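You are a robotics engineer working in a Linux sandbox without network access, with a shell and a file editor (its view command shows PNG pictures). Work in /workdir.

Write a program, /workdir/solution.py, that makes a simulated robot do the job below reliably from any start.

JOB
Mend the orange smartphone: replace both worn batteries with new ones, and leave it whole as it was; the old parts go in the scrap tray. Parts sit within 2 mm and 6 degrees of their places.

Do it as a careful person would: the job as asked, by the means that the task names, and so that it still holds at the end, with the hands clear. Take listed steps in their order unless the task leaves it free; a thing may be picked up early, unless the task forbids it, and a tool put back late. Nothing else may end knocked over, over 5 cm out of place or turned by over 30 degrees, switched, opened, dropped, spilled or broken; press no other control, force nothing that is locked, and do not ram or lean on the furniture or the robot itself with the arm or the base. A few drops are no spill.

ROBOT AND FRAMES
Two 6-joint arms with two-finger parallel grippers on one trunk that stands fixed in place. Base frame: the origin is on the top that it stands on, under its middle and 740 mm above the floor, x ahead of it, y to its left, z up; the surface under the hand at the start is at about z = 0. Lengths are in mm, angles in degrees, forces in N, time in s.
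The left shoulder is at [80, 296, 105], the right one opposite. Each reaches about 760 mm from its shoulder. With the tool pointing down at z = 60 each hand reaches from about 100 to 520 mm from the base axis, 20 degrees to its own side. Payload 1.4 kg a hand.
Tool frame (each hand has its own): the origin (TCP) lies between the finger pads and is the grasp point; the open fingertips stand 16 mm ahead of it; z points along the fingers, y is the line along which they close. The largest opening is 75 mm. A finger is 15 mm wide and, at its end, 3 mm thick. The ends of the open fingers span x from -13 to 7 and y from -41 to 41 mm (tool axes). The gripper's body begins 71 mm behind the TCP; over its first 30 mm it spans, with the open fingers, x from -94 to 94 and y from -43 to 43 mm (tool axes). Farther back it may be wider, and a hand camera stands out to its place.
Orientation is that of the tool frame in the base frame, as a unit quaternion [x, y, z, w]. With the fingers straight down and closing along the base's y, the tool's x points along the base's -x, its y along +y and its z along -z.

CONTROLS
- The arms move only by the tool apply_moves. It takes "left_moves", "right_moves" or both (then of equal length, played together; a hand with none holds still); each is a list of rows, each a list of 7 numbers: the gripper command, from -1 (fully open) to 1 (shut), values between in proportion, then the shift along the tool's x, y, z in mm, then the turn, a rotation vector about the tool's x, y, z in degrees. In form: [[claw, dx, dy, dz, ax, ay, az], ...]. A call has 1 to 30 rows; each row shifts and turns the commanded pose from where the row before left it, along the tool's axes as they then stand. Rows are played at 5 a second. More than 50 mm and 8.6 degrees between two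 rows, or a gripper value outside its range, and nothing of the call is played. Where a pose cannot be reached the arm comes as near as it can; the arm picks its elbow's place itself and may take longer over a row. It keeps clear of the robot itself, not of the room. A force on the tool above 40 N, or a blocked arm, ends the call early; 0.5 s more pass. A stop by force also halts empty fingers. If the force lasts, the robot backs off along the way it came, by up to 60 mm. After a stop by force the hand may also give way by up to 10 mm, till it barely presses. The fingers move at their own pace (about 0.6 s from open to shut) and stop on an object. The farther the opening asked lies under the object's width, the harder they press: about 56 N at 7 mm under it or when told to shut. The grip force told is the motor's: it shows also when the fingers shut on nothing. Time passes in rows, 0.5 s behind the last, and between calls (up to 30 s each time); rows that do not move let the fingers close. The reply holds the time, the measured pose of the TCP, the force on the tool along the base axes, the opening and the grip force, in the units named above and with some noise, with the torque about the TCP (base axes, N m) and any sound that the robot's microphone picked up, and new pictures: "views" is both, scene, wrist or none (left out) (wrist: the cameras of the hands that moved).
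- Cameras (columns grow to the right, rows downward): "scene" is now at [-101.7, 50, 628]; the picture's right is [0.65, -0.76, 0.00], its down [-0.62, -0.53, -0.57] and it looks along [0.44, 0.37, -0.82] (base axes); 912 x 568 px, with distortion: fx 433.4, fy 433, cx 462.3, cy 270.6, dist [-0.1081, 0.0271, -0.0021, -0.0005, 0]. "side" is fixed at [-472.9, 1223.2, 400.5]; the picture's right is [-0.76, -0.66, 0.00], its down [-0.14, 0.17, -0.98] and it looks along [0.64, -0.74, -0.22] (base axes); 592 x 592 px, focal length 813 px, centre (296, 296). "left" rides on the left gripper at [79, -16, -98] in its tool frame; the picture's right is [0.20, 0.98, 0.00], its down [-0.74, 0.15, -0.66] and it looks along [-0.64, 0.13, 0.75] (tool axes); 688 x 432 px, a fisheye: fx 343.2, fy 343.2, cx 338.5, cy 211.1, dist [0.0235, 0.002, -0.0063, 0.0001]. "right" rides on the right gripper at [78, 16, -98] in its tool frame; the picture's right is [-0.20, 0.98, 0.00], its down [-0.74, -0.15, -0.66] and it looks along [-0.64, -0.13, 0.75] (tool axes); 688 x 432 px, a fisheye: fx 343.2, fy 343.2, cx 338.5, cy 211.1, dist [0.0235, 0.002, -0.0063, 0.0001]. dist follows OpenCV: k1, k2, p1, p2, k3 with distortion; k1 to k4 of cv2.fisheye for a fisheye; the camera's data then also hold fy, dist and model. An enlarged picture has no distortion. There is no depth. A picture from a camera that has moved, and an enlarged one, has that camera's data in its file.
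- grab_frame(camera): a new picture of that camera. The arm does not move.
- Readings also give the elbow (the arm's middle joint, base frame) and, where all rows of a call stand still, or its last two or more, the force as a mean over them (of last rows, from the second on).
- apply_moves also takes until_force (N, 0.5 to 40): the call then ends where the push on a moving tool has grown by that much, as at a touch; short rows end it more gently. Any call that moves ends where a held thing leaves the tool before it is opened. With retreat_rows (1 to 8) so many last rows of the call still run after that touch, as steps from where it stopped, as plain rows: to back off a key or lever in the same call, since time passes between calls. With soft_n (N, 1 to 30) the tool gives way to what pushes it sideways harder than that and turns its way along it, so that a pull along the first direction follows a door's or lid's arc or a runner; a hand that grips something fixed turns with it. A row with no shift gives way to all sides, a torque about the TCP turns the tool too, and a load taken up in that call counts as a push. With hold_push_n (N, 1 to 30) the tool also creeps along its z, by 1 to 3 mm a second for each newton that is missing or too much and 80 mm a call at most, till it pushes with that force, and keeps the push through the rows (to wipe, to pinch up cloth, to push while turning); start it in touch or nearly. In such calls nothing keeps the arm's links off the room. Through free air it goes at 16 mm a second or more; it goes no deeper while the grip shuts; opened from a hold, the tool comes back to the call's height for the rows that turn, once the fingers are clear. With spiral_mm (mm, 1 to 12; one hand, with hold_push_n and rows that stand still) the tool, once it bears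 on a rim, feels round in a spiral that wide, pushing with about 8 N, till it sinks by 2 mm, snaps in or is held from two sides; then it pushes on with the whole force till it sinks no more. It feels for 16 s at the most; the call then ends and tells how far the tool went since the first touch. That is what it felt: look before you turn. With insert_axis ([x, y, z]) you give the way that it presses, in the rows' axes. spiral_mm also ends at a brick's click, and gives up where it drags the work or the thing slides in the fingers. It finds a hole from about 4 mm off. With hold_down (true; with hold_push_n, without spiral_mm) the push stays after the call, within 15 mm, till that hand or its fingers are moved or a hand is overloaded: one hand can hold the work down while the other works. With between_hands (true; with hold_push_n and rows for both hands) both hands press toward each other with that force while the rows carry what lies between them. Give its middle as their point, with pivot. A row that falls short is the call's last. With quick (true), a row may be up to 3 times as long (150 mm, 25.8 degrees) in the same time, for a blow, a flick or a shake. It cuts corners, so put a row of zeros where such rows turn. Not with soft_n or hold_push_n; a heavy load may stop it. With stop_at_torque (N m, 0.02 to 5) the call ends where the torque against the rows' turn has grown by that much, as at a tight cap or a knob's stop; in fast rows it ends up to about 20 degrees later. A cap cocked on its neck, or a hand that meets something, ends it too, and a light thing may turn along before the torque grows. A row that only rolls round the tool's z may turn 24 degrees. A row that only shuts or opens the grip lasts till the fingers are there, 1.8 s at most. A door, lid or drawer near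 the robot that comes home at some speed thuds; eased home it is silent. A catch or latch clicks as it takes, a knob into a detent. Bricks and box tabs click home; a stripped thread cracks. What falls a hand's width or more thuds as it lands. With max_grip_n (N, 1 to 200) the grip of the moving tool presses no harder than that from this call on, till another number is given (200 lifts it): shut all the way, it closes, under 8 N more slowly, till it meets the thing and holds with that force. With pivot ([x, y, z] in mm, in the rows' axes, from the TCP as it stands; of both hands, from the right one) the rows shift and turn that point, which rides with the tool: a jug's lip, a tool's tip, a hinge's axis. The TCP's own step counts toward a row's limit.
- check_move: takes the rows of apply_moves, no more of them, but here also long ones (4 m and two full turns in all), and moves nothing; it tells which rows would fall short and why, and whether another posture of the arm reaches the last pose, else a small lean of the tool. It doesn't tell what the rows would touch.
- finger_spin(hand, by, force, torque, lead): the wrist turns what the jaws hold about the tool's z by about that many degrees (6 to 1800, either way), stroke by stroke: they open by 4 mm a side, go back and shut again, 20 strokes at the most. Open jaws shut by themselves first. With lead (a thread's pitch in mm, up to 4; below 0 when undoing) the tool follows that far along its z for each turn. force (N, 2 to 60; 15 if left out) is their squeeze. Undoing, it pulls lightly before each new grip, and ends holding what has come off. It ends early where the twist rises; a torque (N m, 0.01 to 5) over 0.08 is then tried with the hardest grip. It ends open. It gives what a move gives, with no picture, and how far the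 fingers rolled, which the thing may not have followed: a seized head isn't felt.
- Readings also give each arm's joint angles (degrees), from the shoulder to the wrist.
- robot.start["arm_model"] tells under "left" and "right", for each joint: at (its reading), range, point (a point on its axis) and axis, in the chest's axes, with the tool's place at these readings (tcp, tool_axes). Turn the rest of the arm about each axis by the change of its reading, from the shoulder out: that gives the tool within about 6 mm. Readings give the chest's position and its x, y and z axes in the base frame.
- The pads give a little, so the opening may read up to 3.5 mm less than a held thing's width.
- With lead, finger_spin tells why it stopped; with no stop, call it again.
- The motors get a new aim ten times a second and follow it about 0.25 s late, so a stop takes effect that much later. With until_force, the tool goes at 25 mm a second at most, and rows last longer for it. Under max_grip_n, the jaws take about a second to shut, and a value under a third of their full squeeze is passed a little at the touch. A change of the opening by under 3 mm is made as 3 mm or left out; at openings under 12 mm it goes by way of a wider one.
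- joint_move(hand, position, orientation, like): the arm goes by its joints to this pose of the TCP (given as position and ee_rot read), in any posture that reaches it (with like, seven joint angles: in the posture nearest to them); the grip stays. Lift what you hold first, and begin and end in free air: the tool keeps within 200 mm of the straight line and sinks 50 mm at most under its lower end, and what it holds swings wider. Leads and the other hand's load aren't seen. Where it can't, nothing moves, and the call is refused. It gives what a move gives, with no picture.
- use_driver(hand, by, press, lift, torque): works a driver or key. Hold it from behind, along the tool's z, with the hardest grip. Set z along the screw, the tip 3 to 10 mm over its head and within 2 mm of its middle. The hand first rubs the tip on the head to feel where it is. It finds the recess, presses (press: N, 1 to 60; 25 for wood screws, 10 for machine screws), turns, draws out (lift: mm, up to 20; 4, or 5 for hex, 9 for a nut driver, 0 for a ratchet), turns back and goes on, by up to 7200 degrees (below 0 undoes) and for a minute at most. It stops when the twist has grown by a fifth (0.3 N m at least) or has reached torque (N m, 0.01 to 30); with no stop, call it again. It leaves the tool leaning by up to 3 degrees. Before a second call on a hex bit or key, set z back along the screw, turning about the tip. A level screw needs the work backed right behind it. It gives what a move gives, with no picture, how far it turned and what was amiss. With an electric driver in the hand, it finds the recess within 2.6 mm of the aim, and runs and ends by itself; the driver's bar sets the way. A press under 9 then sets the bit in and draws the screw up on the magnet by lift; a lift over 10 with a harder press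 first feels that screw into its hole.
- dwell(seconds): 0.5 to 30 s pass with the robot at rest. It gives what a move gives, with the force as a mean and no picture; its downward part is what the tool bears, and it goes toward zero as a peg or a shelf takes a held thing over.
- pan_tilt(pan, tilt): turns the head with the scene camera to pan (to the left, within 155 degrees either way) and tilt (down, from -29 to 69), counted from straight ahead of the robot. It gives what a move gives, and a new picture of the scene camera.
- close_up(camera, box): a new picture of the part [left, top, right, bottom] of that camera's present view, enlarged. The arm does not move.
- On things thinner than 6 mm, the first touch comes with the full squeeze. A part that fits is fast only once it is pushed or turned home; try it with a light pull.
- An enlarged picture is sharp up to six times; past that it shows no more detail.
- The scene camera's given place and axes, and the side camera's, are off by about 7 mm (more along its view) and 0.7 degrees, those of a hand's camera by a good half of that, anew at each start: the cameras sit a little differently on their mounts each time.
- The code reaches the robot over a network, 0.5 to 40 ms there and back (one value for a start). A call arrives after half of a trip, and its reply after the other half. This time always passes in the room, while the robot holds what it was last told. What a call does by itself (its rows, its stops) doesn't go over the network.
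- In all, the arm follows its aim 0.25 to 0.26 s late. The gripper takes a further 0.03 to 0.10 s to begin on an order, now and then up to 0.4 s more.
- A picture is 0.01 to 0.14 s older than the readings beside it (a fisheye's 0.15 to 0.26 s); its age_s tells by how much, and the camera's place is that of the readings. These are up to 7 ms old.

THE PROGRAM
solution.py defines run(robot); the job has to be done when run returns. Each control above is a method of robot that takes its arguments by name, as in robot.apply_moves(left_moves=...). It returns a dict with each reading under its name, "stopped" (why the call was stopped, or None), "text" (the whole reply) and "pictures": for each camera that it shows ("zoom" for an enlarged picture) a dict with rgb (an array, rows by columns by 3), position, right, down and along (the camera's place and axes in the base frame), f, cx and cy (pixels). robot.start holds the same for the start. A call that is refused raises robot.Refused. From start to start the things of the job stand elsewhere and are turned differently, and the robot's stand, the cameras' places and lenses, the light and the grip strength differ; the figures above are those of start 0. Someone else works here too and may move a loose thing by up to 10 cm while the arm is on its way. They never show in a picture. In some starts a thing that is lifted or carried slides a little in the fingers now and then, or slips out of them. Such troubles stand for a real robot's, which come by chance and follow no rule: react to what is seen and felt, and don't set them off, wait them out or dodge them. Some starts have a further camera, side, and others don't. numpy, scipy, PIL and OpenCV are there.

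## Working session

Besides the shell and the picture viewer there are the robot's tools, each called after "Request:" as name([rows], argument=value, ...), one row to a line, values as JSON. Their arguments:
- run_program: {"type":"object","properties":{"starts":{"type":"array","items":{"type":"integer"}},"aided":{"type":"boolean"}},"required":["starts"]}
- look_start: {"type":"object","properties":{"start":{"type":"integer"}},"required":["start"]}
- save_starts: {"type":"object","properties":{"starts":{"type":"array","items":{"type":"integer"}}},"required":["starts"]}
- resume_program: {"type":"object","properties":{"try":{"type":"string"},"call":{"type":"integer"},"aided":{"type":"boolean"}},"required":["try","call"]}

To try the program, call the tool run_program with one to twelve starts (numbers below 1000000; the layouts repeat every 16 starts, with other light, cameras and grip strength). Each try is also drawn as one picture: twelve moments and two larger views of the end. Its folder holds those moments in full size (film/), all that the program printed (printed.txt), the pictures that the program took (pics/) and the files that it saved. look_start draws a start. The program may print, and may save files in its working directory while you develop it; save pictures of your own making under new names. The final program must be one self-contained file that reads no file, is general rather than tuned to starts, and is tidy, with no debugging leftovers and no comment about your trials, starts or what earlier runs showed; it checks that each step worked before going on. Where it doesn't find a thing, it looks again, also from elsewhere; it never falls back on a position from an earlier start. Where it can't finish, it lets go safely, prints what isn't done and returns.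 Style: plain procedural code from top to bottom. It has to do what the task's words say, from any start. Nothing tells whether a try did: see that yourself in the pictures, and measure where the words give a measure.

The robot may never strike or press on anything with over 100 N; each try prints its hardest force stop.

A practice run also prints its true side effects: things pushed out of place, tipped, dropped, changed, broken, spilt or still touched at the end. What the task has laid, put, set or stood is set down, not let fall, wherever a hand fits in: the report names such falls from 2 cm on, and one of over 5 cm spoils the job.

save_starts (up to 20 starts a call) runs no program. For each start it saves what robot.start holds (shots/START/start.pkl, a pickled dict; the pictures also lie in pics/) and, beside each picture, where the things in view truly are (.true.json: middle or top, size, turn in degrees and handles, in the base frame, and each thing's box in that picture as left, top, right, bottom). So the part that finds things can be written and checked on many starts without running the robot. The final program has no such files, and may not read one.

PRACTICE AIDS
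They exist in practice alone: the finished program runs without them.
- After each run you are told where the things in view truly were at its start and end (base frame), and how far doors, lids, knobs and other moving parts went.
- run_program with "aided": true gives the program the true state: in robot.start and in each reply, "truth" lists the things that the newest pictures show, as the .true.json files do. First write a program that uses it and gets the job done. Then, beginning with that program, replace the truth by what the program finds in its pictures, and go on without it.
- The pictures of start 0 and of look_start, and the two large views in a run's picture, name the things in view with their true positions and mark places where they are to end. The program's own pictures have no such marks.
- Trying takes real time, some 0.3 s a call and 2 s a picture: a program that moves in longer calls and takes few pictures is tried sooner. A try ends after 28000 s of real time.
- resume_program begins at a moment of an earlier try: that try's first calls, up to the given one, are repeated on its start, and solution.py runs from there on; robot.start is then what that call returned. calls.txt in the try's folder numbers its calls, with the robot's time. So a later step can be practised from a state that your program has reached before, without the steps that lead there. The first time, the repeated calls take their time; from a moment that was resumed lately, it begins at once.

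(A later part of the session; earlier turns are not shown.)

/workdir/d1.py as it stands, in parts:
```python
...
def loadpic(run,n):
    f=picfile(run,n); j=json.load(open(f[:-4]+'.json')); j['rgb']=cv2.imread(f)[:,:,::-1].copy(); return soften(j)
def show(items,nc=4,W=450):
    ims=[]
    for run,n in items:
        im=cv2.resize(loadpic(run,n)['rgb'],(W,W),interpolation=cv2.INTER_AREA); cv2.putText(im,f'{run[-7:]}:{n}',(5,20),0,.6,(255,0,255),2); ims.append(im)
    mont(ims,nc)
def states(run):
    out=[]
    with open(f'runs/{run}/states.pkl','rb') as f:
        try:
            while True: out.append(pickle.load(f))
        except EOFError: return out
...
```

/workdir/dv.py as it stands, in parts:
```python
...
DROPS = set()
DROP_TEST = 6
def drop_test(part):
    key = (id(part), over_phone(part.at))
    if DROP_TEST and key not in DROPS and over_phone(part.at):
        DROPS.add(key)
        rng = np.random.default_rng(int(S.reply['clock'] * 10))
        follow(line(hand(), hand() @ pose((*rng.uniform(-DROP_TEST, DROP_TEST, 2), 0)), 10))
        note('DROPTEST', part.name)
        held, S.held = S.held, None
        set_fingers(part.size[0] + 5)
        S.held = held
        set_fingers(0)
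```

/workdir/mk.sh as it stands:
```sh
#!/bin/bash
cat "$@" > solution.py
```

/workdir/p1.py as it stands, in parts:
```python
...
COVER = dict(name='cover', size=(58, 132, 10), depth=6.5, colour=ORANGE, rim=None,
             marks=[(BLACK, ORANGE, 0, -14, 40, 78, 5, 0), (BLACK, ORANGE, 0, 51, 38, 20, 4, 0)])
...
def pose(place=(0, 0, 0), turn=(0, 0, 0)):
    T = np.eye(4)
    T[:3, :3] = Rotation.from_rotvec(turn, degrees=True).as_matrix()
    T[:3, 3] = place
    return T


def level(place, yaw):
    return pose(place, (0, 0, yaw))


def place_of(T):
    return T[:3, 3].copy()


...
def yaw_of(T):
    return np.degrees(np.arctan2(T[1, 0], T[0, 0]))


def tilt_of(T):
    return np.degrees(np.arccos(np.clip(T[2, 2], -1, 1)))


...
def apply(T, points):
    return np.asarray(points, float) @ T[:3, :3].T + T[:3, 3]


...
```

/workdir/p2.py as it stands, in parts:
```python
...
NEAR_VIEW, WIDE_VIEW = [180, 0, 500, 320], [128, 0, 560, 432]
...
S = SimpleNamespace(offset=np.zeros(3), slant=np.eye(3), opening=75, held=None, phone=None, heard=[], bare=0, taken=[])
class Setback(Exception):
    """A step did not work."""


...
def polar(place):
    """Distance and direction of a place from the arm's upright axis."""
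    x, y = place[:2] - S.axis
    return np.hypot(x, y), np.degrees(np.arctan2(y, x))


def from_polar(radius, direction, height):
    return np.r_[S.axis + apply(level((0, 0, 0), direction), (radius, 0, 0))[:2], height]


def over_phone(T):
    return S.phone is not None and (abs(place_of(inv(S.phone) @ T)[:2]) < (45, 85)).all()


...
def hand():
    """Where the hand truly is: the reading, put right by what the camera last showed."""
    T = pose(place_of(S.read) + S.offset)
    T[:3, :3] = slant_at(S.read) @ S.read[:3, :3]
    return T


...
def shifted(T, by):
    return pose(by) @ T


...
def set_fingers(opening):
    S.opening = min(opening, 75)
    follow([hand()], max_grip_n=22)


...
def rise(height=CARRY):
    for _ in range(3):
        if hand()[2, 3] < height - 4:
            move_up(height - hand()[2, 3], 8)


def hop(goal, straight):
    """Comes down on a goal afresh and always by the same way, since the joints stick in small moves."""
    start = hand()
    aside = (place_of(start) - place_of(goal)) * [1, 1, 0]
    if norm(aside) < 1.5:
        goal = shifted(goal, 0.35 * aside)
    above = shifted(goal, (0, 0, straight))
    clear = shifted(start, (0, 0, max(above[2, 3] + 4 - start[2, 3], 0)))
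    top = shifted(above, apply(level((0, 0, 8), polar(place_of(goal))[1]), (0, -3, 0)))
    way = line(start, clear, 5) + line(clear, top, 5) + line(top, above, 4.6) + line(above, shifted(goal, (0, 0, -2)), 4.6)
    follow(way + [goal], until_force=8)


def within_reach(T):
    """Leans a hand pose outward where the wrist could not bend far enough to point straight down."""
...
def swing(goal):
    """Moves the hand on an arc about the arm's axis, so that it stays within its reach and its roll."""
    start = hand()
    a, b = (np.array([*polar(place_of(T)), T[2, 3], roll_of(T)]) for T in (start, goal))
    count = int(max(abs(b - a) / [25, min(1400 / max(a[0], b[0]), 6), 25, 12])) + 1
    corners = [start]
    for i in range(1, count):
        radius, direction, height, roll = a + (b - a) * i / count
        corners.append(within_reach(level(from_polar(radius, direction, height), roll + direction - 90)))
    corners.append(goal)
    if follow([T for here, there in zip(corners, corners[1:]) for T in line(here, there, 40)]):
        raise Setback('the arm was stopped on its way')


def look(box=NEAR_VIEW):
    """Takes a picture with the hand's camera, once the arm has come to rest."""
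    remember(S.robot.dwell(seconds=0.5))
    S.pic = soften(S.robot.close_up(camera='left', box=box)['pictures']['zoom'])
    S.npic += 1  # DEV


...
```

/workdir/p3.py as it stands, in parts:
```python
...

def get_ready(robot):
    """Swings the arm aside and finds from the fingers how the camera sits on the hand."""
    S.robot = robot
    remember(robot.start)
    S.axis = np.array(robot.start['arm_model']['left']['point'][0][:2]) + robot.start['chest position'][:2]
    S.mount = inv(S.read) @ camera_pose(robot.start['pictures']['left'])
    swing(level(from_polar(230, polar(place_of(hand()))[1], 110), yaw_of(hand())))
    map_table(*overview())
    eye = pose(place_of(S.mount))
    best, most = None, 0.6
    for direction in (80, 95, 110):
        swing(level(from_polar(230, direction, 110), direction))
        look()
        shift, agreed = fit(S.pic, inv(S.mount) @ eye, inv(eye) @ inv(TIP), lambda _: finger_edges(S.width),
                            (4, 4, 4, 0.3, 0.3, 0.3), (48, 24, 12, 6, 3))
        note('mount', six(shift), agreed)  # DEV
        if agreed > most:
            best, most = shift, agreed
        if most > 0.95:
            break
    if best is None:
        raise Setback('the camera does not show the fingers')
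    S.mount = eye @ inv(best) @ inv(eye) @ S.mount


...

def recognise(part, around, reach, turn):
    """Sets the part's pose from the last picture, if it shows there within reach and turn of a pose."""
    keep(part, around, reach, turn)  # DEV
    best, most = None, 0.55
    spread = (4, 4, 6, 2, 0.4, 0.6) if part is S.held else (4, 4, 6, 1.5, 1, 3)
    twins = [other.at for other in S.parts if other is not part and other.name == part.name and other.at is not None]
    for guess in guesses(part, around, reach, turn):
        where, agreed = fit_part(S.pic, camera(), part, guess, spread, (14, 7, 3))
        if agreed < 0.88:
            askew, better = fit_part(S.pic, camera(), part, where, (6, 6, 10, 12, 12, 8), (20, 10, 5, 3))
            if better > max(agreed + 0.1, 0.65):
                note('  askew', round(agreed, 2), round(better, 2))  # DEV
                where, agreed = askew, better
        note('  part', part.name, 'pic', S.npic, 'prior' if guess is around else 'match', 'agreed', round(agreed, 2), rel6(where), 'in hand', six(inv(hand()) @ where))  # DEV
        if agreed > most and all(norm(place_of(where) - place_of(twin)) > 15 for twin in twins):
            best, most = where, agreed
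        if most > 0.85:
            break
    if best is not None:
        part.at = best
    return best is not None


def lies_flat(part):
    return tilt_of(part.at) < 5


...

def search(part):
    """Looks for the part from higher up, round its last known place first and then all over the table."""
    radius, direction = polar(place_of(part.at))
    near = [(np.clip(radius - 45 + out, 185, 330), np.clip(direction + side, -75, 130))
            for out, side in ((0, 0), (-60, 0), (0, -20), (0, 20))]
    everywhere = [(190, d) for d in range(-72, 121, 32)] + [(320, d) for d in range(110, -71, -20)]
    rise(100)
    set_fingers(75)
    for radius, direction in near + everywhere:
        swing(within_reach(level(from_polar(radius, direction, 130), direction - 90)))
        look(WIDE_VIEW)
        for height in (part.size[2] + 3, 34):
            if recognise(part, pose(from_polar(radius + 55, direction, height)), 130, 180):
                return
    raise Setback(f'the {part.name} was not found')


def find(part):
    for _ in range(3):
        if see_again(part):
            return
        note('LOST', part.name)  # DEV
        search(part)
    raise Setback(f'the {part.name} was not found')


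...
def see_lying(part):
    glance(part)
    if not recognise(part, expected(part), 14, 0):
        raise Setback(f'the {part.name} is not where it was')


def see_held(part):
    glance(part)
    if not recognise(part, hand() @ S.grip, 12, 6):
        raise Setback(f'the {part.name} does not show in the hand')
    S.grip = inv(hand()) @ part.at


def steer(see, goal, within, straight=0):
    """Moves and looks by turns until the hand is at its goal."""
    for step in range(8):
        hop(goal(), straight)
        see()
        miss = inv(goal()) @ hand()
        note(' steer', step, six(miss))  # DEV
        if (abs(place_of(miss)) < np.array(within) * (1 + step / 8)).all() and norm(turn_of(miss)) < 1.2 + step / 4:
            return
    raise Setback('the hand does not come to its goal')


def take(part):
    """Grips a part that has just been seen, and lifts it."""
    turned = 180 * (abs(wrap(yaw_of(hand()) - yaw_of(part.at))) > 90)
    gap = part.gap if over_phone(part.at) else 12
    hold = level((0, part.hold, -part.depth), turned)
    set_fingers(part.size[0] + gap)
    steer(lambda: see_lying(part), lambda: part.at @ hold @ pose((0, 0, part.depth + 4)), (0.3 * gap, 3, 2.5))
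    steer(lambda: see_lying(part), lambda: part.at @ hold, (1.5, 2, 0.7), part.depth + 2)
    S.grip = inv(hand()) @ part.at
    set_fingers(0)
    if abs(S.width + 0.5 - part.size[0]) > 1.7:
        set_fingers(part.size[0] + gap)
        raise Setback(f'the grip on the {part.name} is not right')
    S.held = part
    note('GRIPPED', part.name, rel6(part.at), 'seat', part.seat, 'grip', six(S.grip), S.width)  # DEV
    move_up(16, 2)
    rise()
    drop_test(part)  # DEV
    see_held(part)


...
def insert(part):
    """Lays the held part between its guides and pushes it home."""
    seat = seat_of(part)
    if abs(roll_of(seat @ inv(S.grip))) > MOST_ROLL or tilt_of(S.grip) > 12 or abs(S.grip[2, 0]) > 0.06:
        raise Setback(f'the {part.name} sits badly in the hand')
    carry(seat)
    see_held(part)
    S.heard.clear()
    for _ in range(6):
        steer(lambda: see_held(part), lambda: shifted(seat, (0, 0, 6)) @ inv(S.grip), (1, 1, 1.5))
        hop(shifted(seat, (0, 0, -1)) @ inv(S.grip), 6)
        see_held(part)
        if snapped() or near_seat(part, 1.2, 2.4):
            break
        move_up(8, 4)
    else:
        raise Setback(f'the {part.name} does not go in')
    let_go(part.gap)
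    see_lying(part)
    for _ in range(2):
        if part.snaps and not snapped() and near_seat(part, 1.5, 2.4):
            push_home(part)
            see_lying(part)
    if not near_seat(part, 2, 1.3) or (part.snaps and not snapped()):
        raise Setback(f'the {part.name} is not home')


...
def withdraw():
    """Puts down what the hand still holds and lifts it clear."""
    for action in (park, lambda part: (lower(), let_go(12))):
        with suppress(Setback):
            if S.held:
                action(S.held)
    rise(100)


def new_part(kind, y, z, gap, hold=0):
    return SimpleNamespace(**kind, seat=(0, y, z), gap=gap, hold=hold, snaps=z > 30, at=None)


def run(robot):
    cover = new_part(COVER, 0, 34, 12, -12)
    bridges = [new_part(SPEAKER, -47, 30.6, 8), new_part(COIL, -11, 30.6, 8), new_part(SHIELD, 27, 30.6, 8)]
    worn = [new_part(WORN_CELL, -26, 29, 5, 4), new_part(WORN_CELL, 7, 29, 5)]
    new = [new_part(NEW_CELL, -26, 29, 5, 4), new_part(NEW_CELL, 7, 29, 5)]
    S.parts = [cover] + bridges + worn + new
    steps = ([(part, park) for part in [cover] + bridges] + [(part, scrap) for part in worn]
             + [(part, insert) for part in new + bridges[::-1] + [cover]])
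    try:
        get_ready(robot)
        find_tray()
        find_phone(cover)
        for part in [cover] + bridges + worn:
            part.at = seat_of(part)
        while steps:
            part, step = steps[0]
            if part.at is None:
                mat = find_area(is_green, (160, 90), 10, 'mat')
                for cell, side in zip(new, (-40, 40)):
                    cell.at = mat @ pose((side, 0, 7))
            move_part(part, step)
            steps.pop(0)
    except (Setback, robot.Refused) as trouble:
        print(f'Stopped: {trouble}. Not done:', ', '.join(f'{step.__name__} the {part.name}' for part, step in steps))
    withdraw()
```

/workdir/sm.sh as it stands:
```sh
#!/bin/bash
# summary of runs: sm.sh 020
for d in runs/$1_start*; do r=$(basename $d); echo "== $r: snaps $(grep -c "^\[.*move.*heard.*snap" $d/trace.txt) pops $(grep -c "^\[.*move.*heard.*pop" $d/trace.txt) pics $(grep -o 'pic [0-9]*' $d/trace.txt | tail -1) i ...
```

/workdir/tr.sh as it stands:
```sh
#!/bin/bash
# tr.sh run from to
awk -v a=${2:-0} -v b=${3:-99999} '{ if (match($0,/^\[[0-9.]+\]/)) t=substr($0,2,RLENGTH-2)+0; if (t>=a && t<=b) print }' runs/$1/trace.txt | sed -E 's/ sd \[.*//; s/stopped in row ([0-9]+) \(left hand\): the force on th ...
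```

```bash
cd /workdir && ./sm.sh 022; ./tr.sh 022_start13 20 94 | grep -v "^[a-z]" | cut -c1-260
```

```text
== 022_start11: snaps 4 pops 4 pics pic 128 inserts 16
[41.2] SLIP clock: 41.2
[41.2] SETBACK the cover has slipped out
[95.6] SLIP clock: 95.6
[95.6] SETBACK the speaker has slipped out
[147.4] SLIP clock: 147.4
[147.4] SETBACK the coil has slipped out
[203.6] SLIP clock: 203.6
[203.6] SETBACK the shield has slipped out
[258.6] SLIP clock: 258.6
[258.6] SETBACK the worn battery has slipped out
[318.9] SLIP clock: 318.9
[318.9] SETBACK the worn battery has slipped out
[622.4] SLIP clock: 622.4
[622.4] SETBACK the cover has slipped out
== 022_start12: snaps 4 pops 4 pics pic 117 inserts 16
[38.7] SLIP clock: 38.7
[38.7] SETBACK the cover has slipped out
[91.9] SLIP clock: 91.9
[91.9] SETBACK the speaker has slipped out
[151.5] SLIP clock: 151.5
[151.5] SETBACK the coil has slipped out
[207.4] SLIP clock: 207.4
[207.4] SETBACK the shield has slipped out
[268.3] SLIP clock: 268.3
[268.3] SETBACK the worn battery has slipped out
[333.9] SLIP clock: 333.9
[333.9] SETBACK the worn battery has slipped out
== 022_start13: snaps 0 pops 1 pics pic 11 inserts 0
[38.7] SLIP clock: 38.7
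[38.7] SETBACK the cover has slipped out
[41.6] LOST cover
[70.9] LOST cover
[86.9] SETBACK the arm was stopped on its way
[88.7] SETBACK the arm was stopped on its way
[90.3] SETBACK the arm was stopped on its way
[91.8] SETBACK the arm was stopped on its way
[93.1] SETBACK the arm was stopped on its way
[94.4] SETBACK the arm was stopped on its way
[20.9] plate pic 3 0.84 jump [-0.12 -1.55 -0.46 -0. 0.02 -0.28]
[20.9] part cover pic 3 prior agreed 1.0 [-0.13 -0. 33.68 0.16 -0.17 -0.01] in hand [0.41 1.68 -23.09 0.35 -0.64 0.71]
[22.0] move 1 {'max_grip_n': 22} F [0.8, -0.6, 1.8] w 71.1 hand [-0.59 -1.52 56.68 -0.28 0.55 -0.8] err [-0.22 0.08 -0.1 -0.08 0.08 -0.08] 
[24.3] move 9 {uf8} F [0.1, -0.4, -0.7] w 71.1 hand [-0.3 -12.92 38.29 0.2 -0.49 0.25] err [-0.12 -0.91 0.64 0.06 -0.31 0.26] 
[25.3] plate pic 4 0.77 jump [0.12 0.32 -0.08 0.08 -0.15 0.09]
[25.3] part cover pic 4 prior agreed 0.98 [-0.18 -0. 33.71 -0. -0.3 -0.03] in hand [-0.03 12.08 -4.45 -0.27 0.34 -0.37]
[25.3] steer 0 [0.08 -0.1 0.39 0.27 -0.34 0.37]
[27.5] move 8 {uf8} F [-0.7, -0.3, 0.9] w 71.1 hand [0.15 -11.22 27.5 0.26 -0.49 -0.07] err [0.27 0.83 0.29 0.27 -0.17 -0.04] 
[28.6] plate pic 5 0.73 jump [0.11 0.14 0.16 -0.09 -0.08 0.02]
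[28.6] part cover pic 5 prior agreed 0.94 [-0.23 -0.01 33.73 -0.02 -0.39 -0.01] in hand [-0.45 11.09 6.04 -0.19 0.17 0.04]
[28.6] steer 0 [0.46 0.93 0.43 0.19 -0.17 -0.04]
[30.0] move 1 {'max_grip_n': 22} F [-1.2, -0.7, -0.3] w 57.6 hand [-0.22 -10.86 27.66 0.17 -0.57 -0.13] err [-0.5 0.2 -0. -0. -0. -0.08] 
[30.0] GRIPPED cover [-0.23 -0.01 33.73 -0.02 -0.39 -0.01] seat (0, 0, 34) grip [-0.45 11.09 6.04 -0.19 0.17 0.04] 57.6
[32.3] move 9 {} F [0.2, 1.1, 0.2] w 57.6 hand [-0.33 -11.2 40.36 0.01 -0.24 -0.22] err [-0.09 -0.35 -3.3 -0.17 0.32 -0.08] ['heard: pop']
[33.0] move 1 {} F [0.6, -0.5, -1.0] w 57.6 hand [-0.63 -11.29 47.86 0.01 -0.24 -0.22] err [-0.3 -0.1 -0.14 0. 0. -0.] 
[33.8] move 1 {} F [-1.4, -0.2, -0.9] w 57.6 hand [4.79 -5.38 49.46 0.14 -0.41 -0.22] err [-0.45 0.83 1.57 0.13 -0.17 -0.] 
[33.8] DROPTEST cover
[35.0] move 1 {'max_grip_n': 22} F [-0.2, 0.2, -0.3] w 62.7 hand [6.09 -5.34 50.16 0.14 -0.41 -0.22] err [1.3 0.1 0.7 0. 0. -0.] 
[38.7] SLIP clock: 38.7
[38.7] SETBACK the cover has slipped out
[39.9] move 1 {'max_grip_n': 22} F [-0.4, 0.5, -0.5] w 74.7 hand [5.75 -5.27 50.46 -0.02 -0.25 -0.13] err [0. -0.1 -0.1 0. 0. -0.] 
[40.6] move 1 {} F [-0.9, -0.7, -0.7] w 74.7 hand [5.3 4.8 59.16 0.08 -0.27 -0.13] err [0.05 -1.12 0.16 0.1 -0.27 -0.04] 
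[41.6] plate pic 6 0.5 jump [-0.46 -0.57 0.12 0.03 0.18 -0.03]
[41.6] part cover pic 6 prior agreed 0.25 [1.54 3.21 29.37 -0.38 0.21 8.47] in hand [-3.59 -1.26 -29.89 -0.57 0.4 8.63]
[41.6] LOST cover
[43.5] move 6 {} F [-0.7, 0.7, -0.5] w 74.7 hand [4.69 4.03 97.98 0.05 0.31 -0.24] err [-0.34 -0.35 -2.02 -0.17 0.48 -0.08] 
[44.2] move 1 {'max_grip_n': 22} F [0.4, 0.1, -0.3] w 74.7 hand [4.84 4.5 97.88 -0.03 0.23 -0.16] err [0.12 0.48 -0.1 -0.08 -0.08 0.08] 
[47.5] move 14 {} F [2.2, 0.1, 1.1] w 74.7 hand [-31.5 -2.08 132.98 2.67 -2.29 -76.92] err [2.43 0.75 2.98 -0.05 -0.28 0.65] 
[48.6] part cover pic 7 prior agreed 0.33 [16.5 8.65 2.64 -1.28 0.03 7.37] in hand [-0.24 41.9 -133.01 -3.58 1.72 84.2]
[48.6] part cover pic 7 prior agreed 0.36 [29.83 1.75 34.27 -3.58 -0.37 5.52] in hand [9.65 55.07 -102.12 -5.3 -0.23 82.39]
[53.4] move 1 {} F [0.1, 0.2, 0.8] w 74.7 hand [-34.49 -3.96 129.97 2.41 -2.02 -77.98] err [-0.47 -1.26 -0.03 -0.07 0.07 -0.4] 
[54.5] part cover pic 8 prior agreed 0.32 [16.84 9.34 2.24 -0.75 -0.09 7.6] in hand [-2.41 46.71 -130.17 -2.81 1.52 85.59]
[54.5] part cover pic 8 prior agreed 0.35 [27.18 0.1 37.32 -3.2 0.17 5.76] in hand [8.81 56.6 -95.54 -5.09 0.02 83.78]
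[60.0] move 4 {} F [-0.1, 0.6, -0.9] w 74.7 hand [-32.97 -64.64 129.38 2.33 -2.6 -97.05] err [-1.81 2.19 -0.62 0.01 -0.09 0.52] 
[61.0] part cover pic 9 prior agreed 0.15 [19.15 -75.55 9.24 -1.48 -0.15 4.8] in hand [4.54 46.52 -122.82 -3.23 1.35 101.88]
[61.0] part cover pic 9 match agreed 0.14 [217.01 -83.25 15.54 0.23 0.65 152.74] in hand [-12.19 243.88 -127.16 -1.77 -3.5 -110.14]
[61.0] part cover pic 9 prior agreed 0.06 [20.64 -81.23 43.77 0.26 -0.84 0.39] in hand [9.98 50.55 -88.45 -1.41 2.2 97.44]
[61.0] askew 0.33 0.97
[61.0] part cover pic 9 match agreed 0.97 [239.57 -57.55 0.9 4.76 -42.69 9.15] in hand [-40.46 262.29 -142.83 38.3 -25.65 101.42]
[69.9] move 22 {} F [-9.8, -2.1, 8.6] w 74.1 hand [200.99 -76.39 74.86 -1.95 5.72 4.98] err [-37.69 -20.57 26.86 -2.65 5.43 -4.05] 
[70.9] part cover pic 10 prior agreed 0.06 [235.01 -61.27 0.95 3.83 -42.8 14.2] in hand [42.75 14.33 -69.66 3.09 -48.95 8.97]
[70.9] LOST cover
[72.4] move 4 {} F [-8.8, 0.7, 0.3] w 74.4 hand [207.38 -66.52 80.41 0.37 5.1 6.74] err [5.98 10.26 -19.59 2.46 -0.54 1.65] 
[73.5] move 3 {} F [-11.9, -0.4, 2.1] w 73.8 hand [215.23 -65.55 93.29 0.22 3.23 5.44] err [7.8 1.32 -6.71 -0.01 -1.87 -1.3] 
[74.2] move 1 {} F [-14.3, 0.9, 2.4] w 73.5 hand [220.54 -65.67 100.58 0.18 1.78 5.03] err [5.3 0.13 0.58 0.08 -1.46 -0.41] 
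[75.0] move 1 {'max_grip_n': 22} F [-14.2, -0.6, 0.5] w 73.5 hand [220.56 -65.64 100.68 0.26 1.69 5.03] err [0.02 0.02 0.1 0.09 -0.08 -0.] 
[79.1] move 18 {} F [1.0, 0.4, 1.3] w 74.7 hand [129.04 -55.72 124.67 2.11 -1.83 -88.46] err [13.95 -1.66 -5.33 0.21 -1.51 3.43] 
[80.1] part cover pic 11 prior agreed 0.0 [170.14 -55.25 13. 0. 0. -2.6] in hand [0.81 36.17 -113.27 -2.14 1.77 85.86]
[80.1] askew 0.44 0.71
[80.1] part cover pic 11 match agreed 0.71 [265.88 -7.12 2.06 0.66 -22.92 0.74] in hand [-44.73 132.57 -128.57 16.14 -15.83 88.22]
[80.1] askew 0.23 0.67
[80.1] part cover pic 11 match agreed 0.67 [273.52 -34.87 -5.96 38.87 21.64 -165.32] in hand [-16.76 139.11 -136.81 7.46 29.45 -80.98]
[86.9] move 21 {} stopped in row 21 (left hand): the force on the tool passed its limit at 54 N (the readings are from after the stop); the commanded pose is now the measured one F [3.1, 0.0, 0.5] w 72.3 hand [226.94 -47.88 105.97
[86.9] SETBACK the arm was stopped on its way
[88.7] move 6 {} stopped in row 6 (left hand): the force on the tool passed its limit at 44 N (the readings are from after the stop); the commanded pose is now the measured one F [-4.5, -0.6, 2.0] w 74.4 hand [222.31 -50.94 103.24
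[88.7] SETBACK the arm was stopped on its way
[90.3] move 4 {} stopped in row 4 (left hand): the force on the tool passed its limit at 51 N (the readings are from after the stop); the commanded pose is now the measured one F [-1.7, 0.2, -0.2] w 71.4 hand [225.6 -49.16 107.52 
[90.3] SETBACK the arm was stopped on its way
[91.8] move 4 {} stopped in row 4 (left hand): the force on the tool passed its limit at 44 N (the readings are from after the stop); the commanded pose is now the measured one F [-3.4, -0.3, 1.9] w 74.4 hand [221.66 -45.64 103.58
[91.8] SETBACK the arm was stopped on its way
[93.1] move 3 {} stopped in row 3 (left hand): the force on the tool passed its limit at 42 N (the readings are from after the stop); the commanded pose is now the measured one F [-4.9, 0.4, 3.8] w 74.4 hand [223.39 -43.58 105.08 
[93.1] SETBACK the arm was stopped on its way
```

View /workdir/runs/022_start13/film.png

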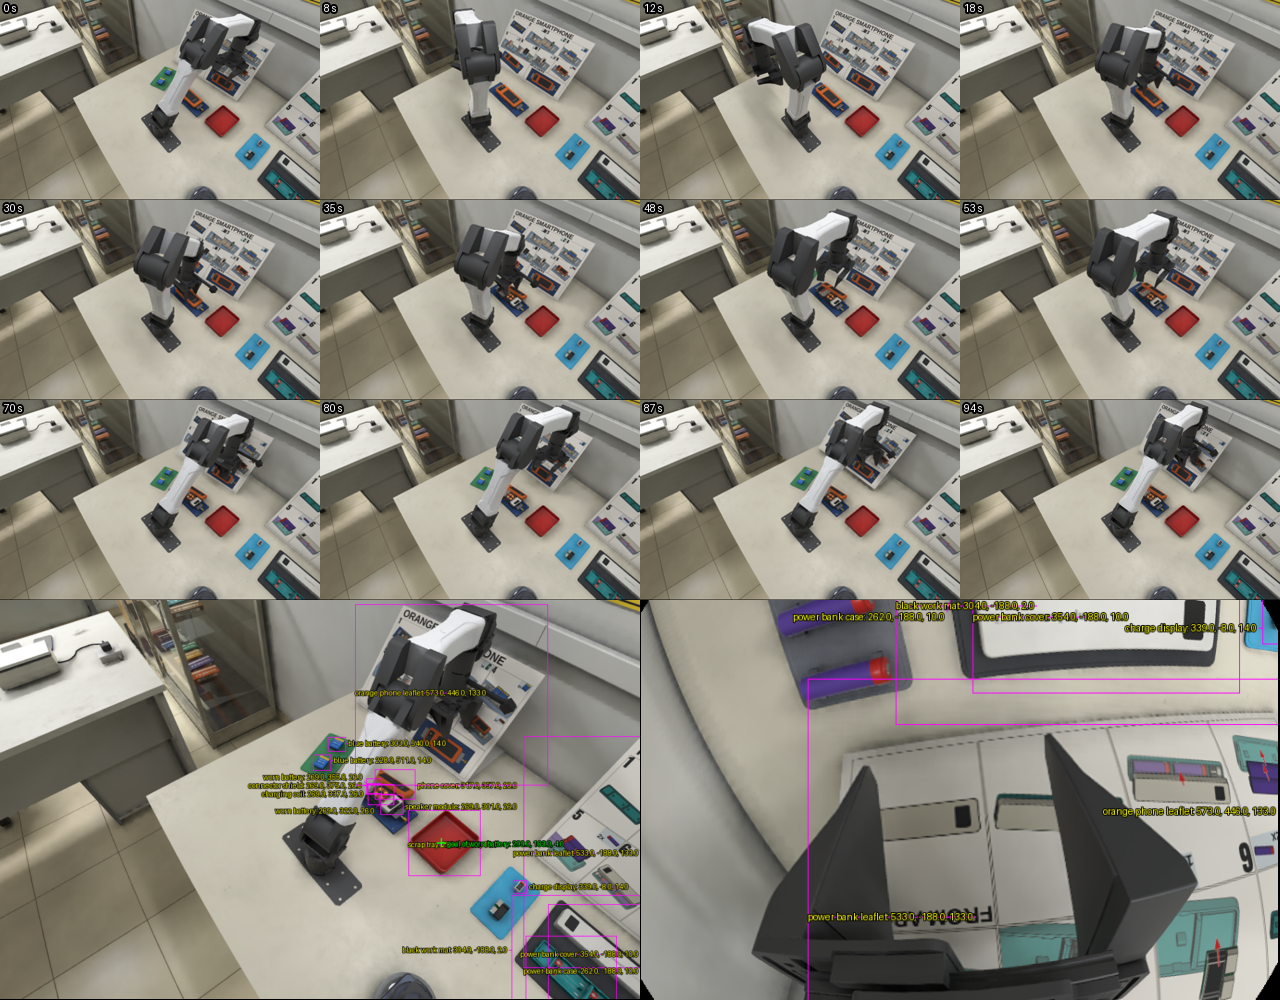

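```bash
cd /workdir && python -c "
from d1 import *
show([('022_start13',n) for n in (6,7,8,9,10,11)],3,560)"; for s in 11 12; do ./tr.sh 022_start$s | grep -A6 "SETBACK" | grep "part\|askew" | cut -c1-130; done
```

```text
[44.1] part cover pic 7 prior agreed 1.0 [0.26 -0.13 35.1 0.22 -0.17 -0.03] in hand [0.39 -0.98 -24.39 0.17 0.01 -0.01]
[98.5] part speaker pic 16 prior agreed 1.0 [-0.02 -46.92 31.62 -0.35 -0.04 0.56] in hand [0.18 -0.68 -24.2 -0. -0.15 0.78]
[150.4] part coil pic 24 prior agreed 0.81 [0.3 -10.97 31.63 0.25 -0.54 -0.36] in hand [1.45 0.19 -24.71 0.2 -0.46 -0.25]
[150.4] part coil pic 24 match agreed 0.81 [0.3 -10.98 31.65 0.24 -0.54 -0.35] in hand [1.45 0.18 -24.69 0.19 -0.47 -0.24]
[206.5] part shield pic 33 prior agreed 1.0 [0.05 26.86 32.21 0.37 -0.05 -0.1] in hand [-2.07 -0.32 -25.18 0.21 -0.45 0.01]
[261.6] part worn battery pic 42 prior agreed 0.93 [0.24 -26.11 28.85 -0.79 0.06 0.01] in hand [-0.35 3.29 -29.7 -0.46 0.05 -0.44]
[322.0] part worn battery pic 52 prior agreed 0.9 [-2.52 8.09 30.69 0.96 0.39 1.37] in hand [0.01 -2.38 -24.18 1.58 0.03 1.35]
[626.7] part cover pic 118 prior agreed 1.0 [-119.33 -83.25 11.38 -0.21 -0.01 -9.2] in hand [-0.37 0.97 -36.89 0.16 -0.09 -0.45]
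[41.6] part cover pic 6 prior agreed 1.0 [0.26 -0.78 35.9 1.19 -0.31 -1.78] in hand [3.04 -0.57 -22.41 0.72 -0.11 -1.76]
[94.8] askew 0.8 1.0
[94.8] part speaker pic 14 prior agreed 1.0 [-3.16 -43.61 34.55 7.74 -6.02 8.27] in hand [-6.01 0.64 -22.2 8.17 -6.03 8.1]
[154.4] part coil pic 24 prior agreed 0.73 [-5.16 -14.15 34.55 -0.11 -3.57 -6.63] in hand [0.7 -0.82 -22.03 -0.19 -3.95 -6.96]
[154.4] part coil pic 24 match agreed 0.73 [-5.16 -14.18 34.6 -0.09 -3.83 -6.9] in hand [0.71 -0.85 -21.97 -0.17 -4.2 -7.23]
[210.3] part shield pic 32 prior agreed 0.46 [-8.91 36.41 17.14 -2.68 -1.45 13.23] in hand [-3.86 8.98 -41.1 -2.97 -1.4 13.16]
[210.3] askew 0.62 1.0
[210.3] part shield pic 32 match agreed 1.0 [-18.64 26.39 30.25 -9.69 -15.77 3.68] in hand [-13.6 -0.96 -27.94 -9.98 -15.74 3.65]
[271.2] askew 0.41 0.92
[271.2] part worn battery pic 41 prior agreed 0.92 [-0.07 -26.21 28.82 -1.4 -0.24 -0.36] in hand [-2.4 -5.18 -27.93 -0.93 -0.64 -0
[336.8] part worn battery pic 52 prior agreed 0.92 [-0.27 7.11 28.66 -0.82 -0.02 0.04] in hand [-1.99 3.94 -29.65 -0.25 0.16 0.21]
```

View /workdir/tmp/a.png

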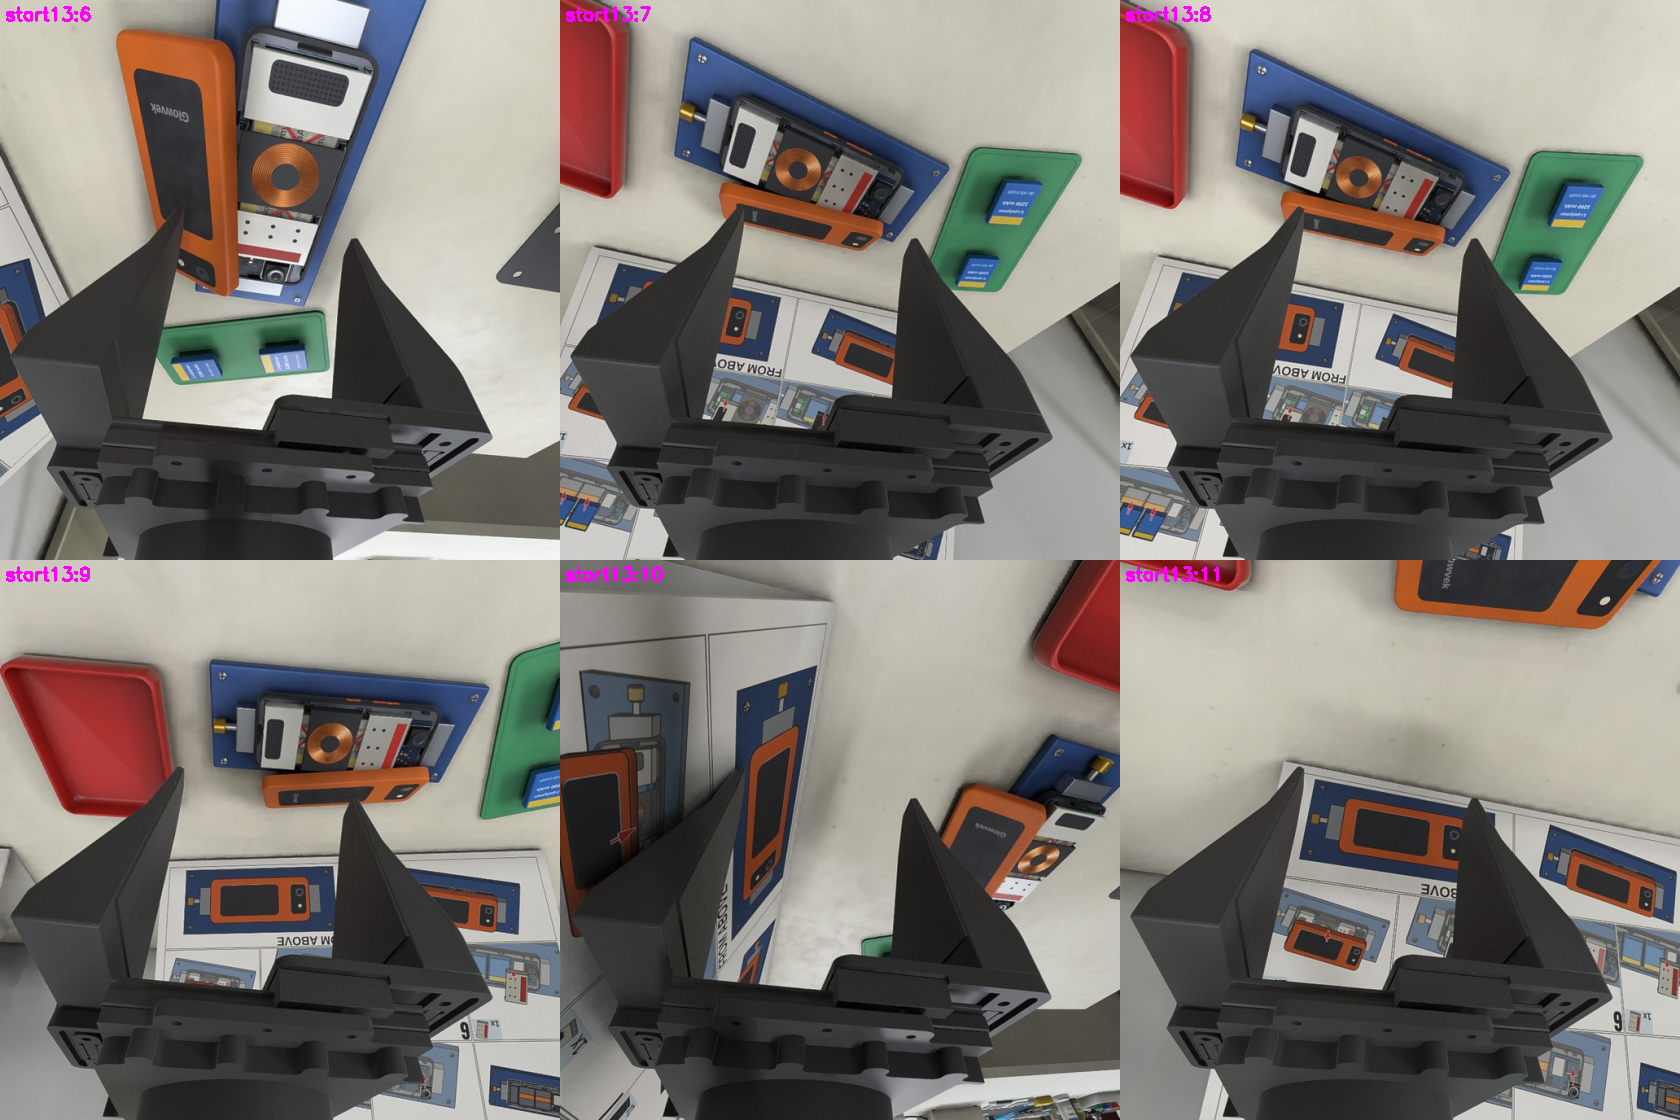

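```bash
cd /workdir && python - <<'EOF'
s=open('p3.py').read()
def rep(a,b):
    global s
    assert s.count(a)>=1,a
    s=s.replace(a,b)
rep('''def recognise(part, around, reach, turn):''','''def can_be(part, where):
    """Tells the part from its twin, and from its pictures on the leaflet that leans behind the phone."""
    twins = [other.at for other in S.parts if other is not part and other.name == part.name and other.at is not None]
    in_front = S.phone is not None and where[0, 3] < S.phone[0, 3] + 100
    return (in_front or tilt_of(where) < 6) and all(norm(place_of(where) - place_of(twin)) > 15 for twin in twins)


def recognise(part, around, reach, turn):''')
rep("""    twins = [other.at for other in S.parts if other is not part and other.name == part.name and other.at is not None]
    for guess""","""    for guess""")
rep("if agreed > most and all(norm(place_of(where) - place_of(twin)) > 15 for twin in twins):","if agreed > most and can_be(part, where):")
old=s[s.index("def search(part):"):s.index("def find(part):")]
rep(old,'''def search(part):
    """Looks for the part from higher up, round its last known place first and then all over the table."""
    radius, direction = polar(place_of(part.at))
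    spots = [(np.clip(radius - 45 + out, 185, 320), np.clip(direction + side, -75, 130))
             for out, side in ((0, 0), (-60, 0), (0, -20), (0, 20))]
    spots += [(190, d) for d in range(-72, 121, 32)] + [(320, d) for d in range(110, -71, -20)]
    views = [S.phone @ pose((0, y, 110)) for y in (-25, 25)] if over_phone(part.at) else []
    views += [level(from_polar(radius, direction, 130), direction - 90) for radius, direction in spots]
    rise(100)
    set_fingers(75)
    for view in views:
        swing(within_reach(view))
        look(WIDE_VIEW)
        middle = apply(view, (0, 55, 0))[:2]
        planes = [pose((*middle, height)) for height in (part.size[2] + 3, 34)]
        if over_phone(view):
            planes += [S.phone @ pose((48 * side, 0, 20), (0, 24 * side, 0)) for side in (-1, 1)]
        if any(recognise(part, plane, 130, 180) for plane in planes):
            return
    raise Setback(f'the {part.name} was not found')


''')
rep("def steer(see, goal, within, straight=0):","def steer(see, goal, within, straight=(0, 0, 0)):")
old=s[s.index("    gap = part.gap if over_phone"):s.index("    S.grip = inv(hand()) @ part.at\n    set_fingers(0)")]
rep(old,'''    gap = part.gap if over_phone(part.at) and lies_flat(part) else 12
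    depth, leeway = (part.depth, 0.7) if lies_flat(part) else (0.8 * part.depth, 0.3 * part.depth)
    hold = level((0, part.hold, -depth), turned)
    set_fingers(part.size[0] + gap)
    steer(lambda: see_lying(part), lambda: part.at @ hold @ pose((0, 0, depth + 4)), (0.3 * gap, 3, 2.5))
    steer(lambda: see_lying(part), lambda: part.at @ hold, (1.5, 2, leeway), part.at[:3, 2] * (depth + 2))
''')
rep("@ inv(S.grip), 6)\n","@ inv(S.grip), (0, 0, 6))\n")
rep('''        with suppress(Setback):
            if S.held:
                action(S.held)
    rise(100)
''','''        with suppress(Setback, Blocked, S.robot.Refused):
            if S.held:
                action(S.held)
    with suppress(Setback, Blocked, S.robot.Refused):
        rise(100)
        draw_in()
''')
rep('''def get_ready(robot):''','''def draw_in():
    swing(level(from_polar(230, polar(place_of(hand()))[1], 110), yaw_of(hand())))


def get_ready(robot):''')
rep('''    swing(level(from_polar(230, polar(place_of(hand()))[1], 110), yaw_of(hand())))
    map_table''','''    draw_in()
    map_table''')
rep("except (Setback, robot.Refused) as trouble:","except (Setback, Blocked, robot.Refused) as trouble:")
open('p3.py','w').write(s)
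s=open('p2.py').read()
rep('''    """A step did not work."""
''','''    """A step did not work, and may be tried again."""


class Blocked(Exception):
    """The arm has met something in what should be free air."""
''')
rep("raise Setback('the arm was stopped on its way')","raise Blocked('the arm was stopped on its way')")
rep("above = shifted(goal, (0, 0, straight))","above = shifted(goal, straight)")
open('p2.py','w').write(s)
s=open('dv.py').read()
rep("(*rng.uniform(-DROP_TEST, DROP_TEST, 2), 0)","(*rng.choice([-1,1],2)*rng.uniform(.6*DROP_TEST, DROP_TEST, 2), 0)")
rep("DROP_TEST = 6","DROP_TEST = 8")
open('dv.py','w').write(s)
EOF
./mk.sh p1.py p2.py dv.py p3.py && cat > t32.py <<'EOF'
import importlib.util, time, pickle
from d1 import loadpic, states
import solution as s
from solution import *
class R: pass
s.note=lambda *a: print(*a)
s.keep=lambda *a: None
run='022_start13'
for st in states(run):
    if st['n'] in (6,7,9) and st['around'][2,3]>30:
        S.pic=loadpic(run,st['n']); S.phone=st['phone']; S.mount=st['mount']; S.read=st['hand']; S.axis=np.array([80,296.]); S.npic=st['n']
        cover=new_part(COVER,0,34,12,-12); S.parts=[cover]
        t=time.time()
        for side in (-1,1):
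            print(st['n'],side,recognise(cover,S.phone @ pose((48 * side, 0, 20), (0, 24 * side, 0)),130,180),time.time()-t)
EOF
python t32.py | cut -c1-150
```

```text
  part cover pic 6 prior agreed 0.0 [-48.  -0.  20.  -0. -24.   0.] in hand [-53.15  -4.65 -39.1   -0.17 -23.82   0.2 ]
6 -1 False 1.6968796253204346
  part cover pic 6 prior agreed 0.86 [50.98 10.17 24.09 -2.13 32.27  8.64] in hand [ 45.81   5.81 -35.35  -2.36  32.46   8.74]
6 1 True 1.7235691547393799
  part cover pic 7 prior agreed 0.07 [-53.48   1.35  19.39   0.03 -24.02  -0.08] in hand [  -9.01  -26.85 -112.31   13.54  -17.9    75.95]
7 -1 False 1.6861684322357178
  part cover pic 7 prior agreed 0.87 [49.43  5.36 23.9  -3.13 31.92  7.67] in hand [  10.56   74.36 -113.6   -26.82   27.8    81.81]
7 1 True 1.7117266654968262
  part cover pic 9 prior agreed 0.04 [-42.11   0.45  23.25  -0.28 -24.     1.34] in hand [ -63.34  -22.78 -105.07   17.86  -15.61   97.14]
9 -1 False 1.519334077835083
  part cover pic 9 prior agreed 0.9 [45.91  1.93 21.57 -3.08 31.71  7.98] in hand [ -75.65   64.18 -111.45  -31.89   24.31  101.84]
9 1 True 1.531008005142212
```

Request:
run_program(starts=[13,14,15])

```text
start 13: the program ran to its end; ended at 732 s after 586 calls; force stops 0; side effects: none; picture: runs/023_start13/film.png
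truly, at the start (base frame, mm): blue battery middle [303.0, 540.0, 14.0], turned -69.0 degrees; blue battery middle [228.0, 511.0, 14.0], turned -69.0 degrees; phone cover middle [269.0, 348.0, 29.0], turned -90.0 degrees; scrap tray top [299.0, 163.0, 4.0], turned -90.0 degrees; orange phone leaflet middle [512.0, 407.0, 133.0], turned -83.0 degrees; power bank cover middle [354.0, -188.0, 10.0], turned -90.0 degrees; power bank leaflet middle [533.0, -188.0, 133.0], turned -90.0 degrees; black work mat middle [304.0, -188.0, 2.0], turned -90.0 degrees; scrap tray middle [299.0, 163.0, 11.0], turned -90.0 degrees; power bank case middle [262.0, -188.0, 10.0], turned -90.0 degrees; green parts mat middle [266.0, 526.0, 5.0], turned -69.0 degrees; charge display middle [339.0, -8.0, 14.0], turned -90.0 degrees; small parts mat middle [299.0, -8.0, 5.0], turned -90.0 degrees; charger board middle [265.0, -8.0, 14.0], turned -90.0 degrees
truly, at the end (base frame, mm): blue battery middle [269.0, 355.0, 26.0], turned -90.0 degrees; blue battery middle [269.0, 322.0, 26.0], turned -90.0 degrees; phone cover middle [269.0, 348.0, 29.0], turned -90.0 degrees; worn battery middle [323.0, 166.0, 8.0], turned 180.0 degrees; worn battery middle [283.0, 168.0, 8.0], turned 177.0 degrees; scrap tray top [299.0, 163.0, 4.0], turned -90.0 degrees; power bank cover middle [354.0, -188.0, 10.0], turned -90.0 degrees; power bank leaflet middle [533.0, -188.0, 133.0], turned -90.0 degrees; black work mat middle [304.0, -188.0, 2.0], turned -90.0 degrees; power bank case middle [262.0, -188.0, 10.0], turned -90.0 degrees; green parts mat middle [266.0, 526.0, 5.0], turned -69.0 degrees; scrap tray middle [299.0, 163.0, 11.0], turned -90.0 degrees; orange phone leaflet middle [512.0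, 407.0, 133.0], turned -83.0 degrees; charge display middle [339.0, -8.0, 14.0], turned -90.0 degrees; small parts mat middle [299.0, -8.0, 5.0], turned -90.0 degrees; charger board middle [265.0, -8.0, 14.0], turned -90.0 degrees

start 14: the program ran to its end; ended at 777 s after 624 calls; force stops 0; side effects: none; picture: runs/023_start14/film.png
truly, at the start (base frame, mm): blue battery middle [360.0, 505.0, 14.0], turned -111.0 degrees; blue battery middle [286.0, 534.0, 14.0], turned -111.0 degrees; phone cover middle [319.0, 348.0, 29.0], turned -90.0 degrees; scrap tray top [349.0, 163.0, 4.0], turned -90.0 degrees; orange phone leaflet middle [539.0, 294.0, 133.0], turned -90.0 degrees; power bank cover middle [404.0, -188.0, 10.0], turned -90.0 degrees; black work mat middle [354.0, -188.0, 2.0], turned -90.0 degrees; scrap tray middle [349.0, 163.0, 11.0], turned -90.0 degrees; power bank case middle [312.0, -188.0, 10.0], turned -90.0 degrees; power bank leaflet middle [583.0, -188.0, 133.0], turned -90.0 degrees; green parts mat middle [323.0, 519.0, 5.0], turned -111.0 degrees; charge display middle [389.0, -8.0, 14.0], turned -90.0 degrees; small parts mat middle [349.0, -8.0, 5.0], turned -90.0 degrees; charger board middle [315.0, -8.0, 14.0], turned -90.0 degrees
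truly, at the end (base frame, mm): blue battery middle [319.0, 355.0, 26.0], turned -90.0 degrees; blue battery middle [319.0, 322.0, 26.0], turned -90.0 degrees; phone cover middle [319.0, 348.0, 29.0], turned -90.0 degrees; worn battery middle [375.0, 164.0, 8.0], turned 179.0 degrees; worn battery middle [328.0, 170.0, 8.0], turned 179.0 degrees; scrap tray top [349.0, 163.0, 4.0], turned -90.0 degrees; power bank cover middle [404.0, -188.0, 10.0], turned -90.0 degrees; black work mat middle [354.0, -188.0, 2.0], turned -90.0 degrees; power bank case middle [312.0, -188.0, 10.0], turned -90.0 degrees; power bank leaflet middle [583.0, -188.0, 133.0], turned -90.0 degrees; green parts mat middle [323.0, 519.0, 5.0], turned -111.0 degrees; scrap tray middle [349.0, 163.0, 11.0], turned -90.0 degrees; orange phone leaflet middle [539.0, 294.0, 133.0], turned -90.0 degrees; charge display middle [389.0, -8.0, 14.0], turned -90.0 degrees; small parts mat middle [349.0, -8.0, 5.0], turned -90.0 degrees; charger board middle [315.0, -8.0, 14.0], turned -90.0 degrees

start 15: the program ran to its end; ended at 803 s after 660 calls; force stops 0; side effects: none; picture: runs/023_start15/film.png
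truly, at the start (base frame, mm): blue battery middle [393.0, 591.0, 14.0], turned -79.0 degrees; blue battery middle [314.0, 576.0, 14.0], turned -79.0 degrees; phone cover middle [369.0, 398.0, 29.0], turned -90.0 degrees; scrap tray top [399.0, 213.0, 4.0], turned -90.0 degrees; black work mat middle [404.0, -138.0, 2.0], turned -90.0 degrees; power bank cover middle [454.0, -138.0, 10.0], turned -90.0 degrees; power bank case middle [362.0, -138.0, 10.0], turned -90.0 degrees; green parts mat middle [353.0, 584.0, 5.0], turned -79.0 degrees; power bank leaflet middle [633.0, -138.0, 133.0], turned -90.0 degrees; charge display middle [439.0, 42.0, 14.0], turned -90.0 degrees; charger board middle [365.0, 42.0, 14.0], turned -90.0 degrees; small parts mat middle [399.0, 42.0, 5.0], turned -90.0 degrees
truly, at the end (base frame, mm): blue battery middle [369.0, 405.0, 26.0], turned -90.0 degrees; blue battery middle [369.0, 372.0, 26.0], turned -90.0 degrees; phone cover middle [369.0, 398.0, 29.0], turned -90.0 degrees; worn battery middle [424.0, 213.0, 8.0], turned 180.0 degrees; worn battery middle [376.0, 213.0, 8.0], turned 180.0 degrees; scrap tray top [399.0, 213.0, 4.0], turned -90.0 degrees; black work mat middle [404.0, -138.0, 2.0], turned -90.0 degrees; power bank cover middle [454.0, -138.0, 10.0], turned -90.0 degrees; power bank case middle [362.0, -138.0, 10.0], turned -90.0 degrees; scrap tray middle [399.0, 213.0, 11.0], turned -90.0 degrees; green parts mat middle [353.0, 584.0, 5.0], turned -79.0 degrees; power bank leaflet middle [633.0, -138.0, 133.0], turned -90.0 degrees; charge display middle [439.0, 42.0, 14.0], turned -90.0 degrees; charger board middle [365.0, 42.0, 14.0], turned -90.0 degrees; small parts mat middle [399.0, 42.0,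 5.0], turned -90.0 degrees; orange phone leaflet middle [636.0, 500.0, 133.0], turned -93.0 degrees
```

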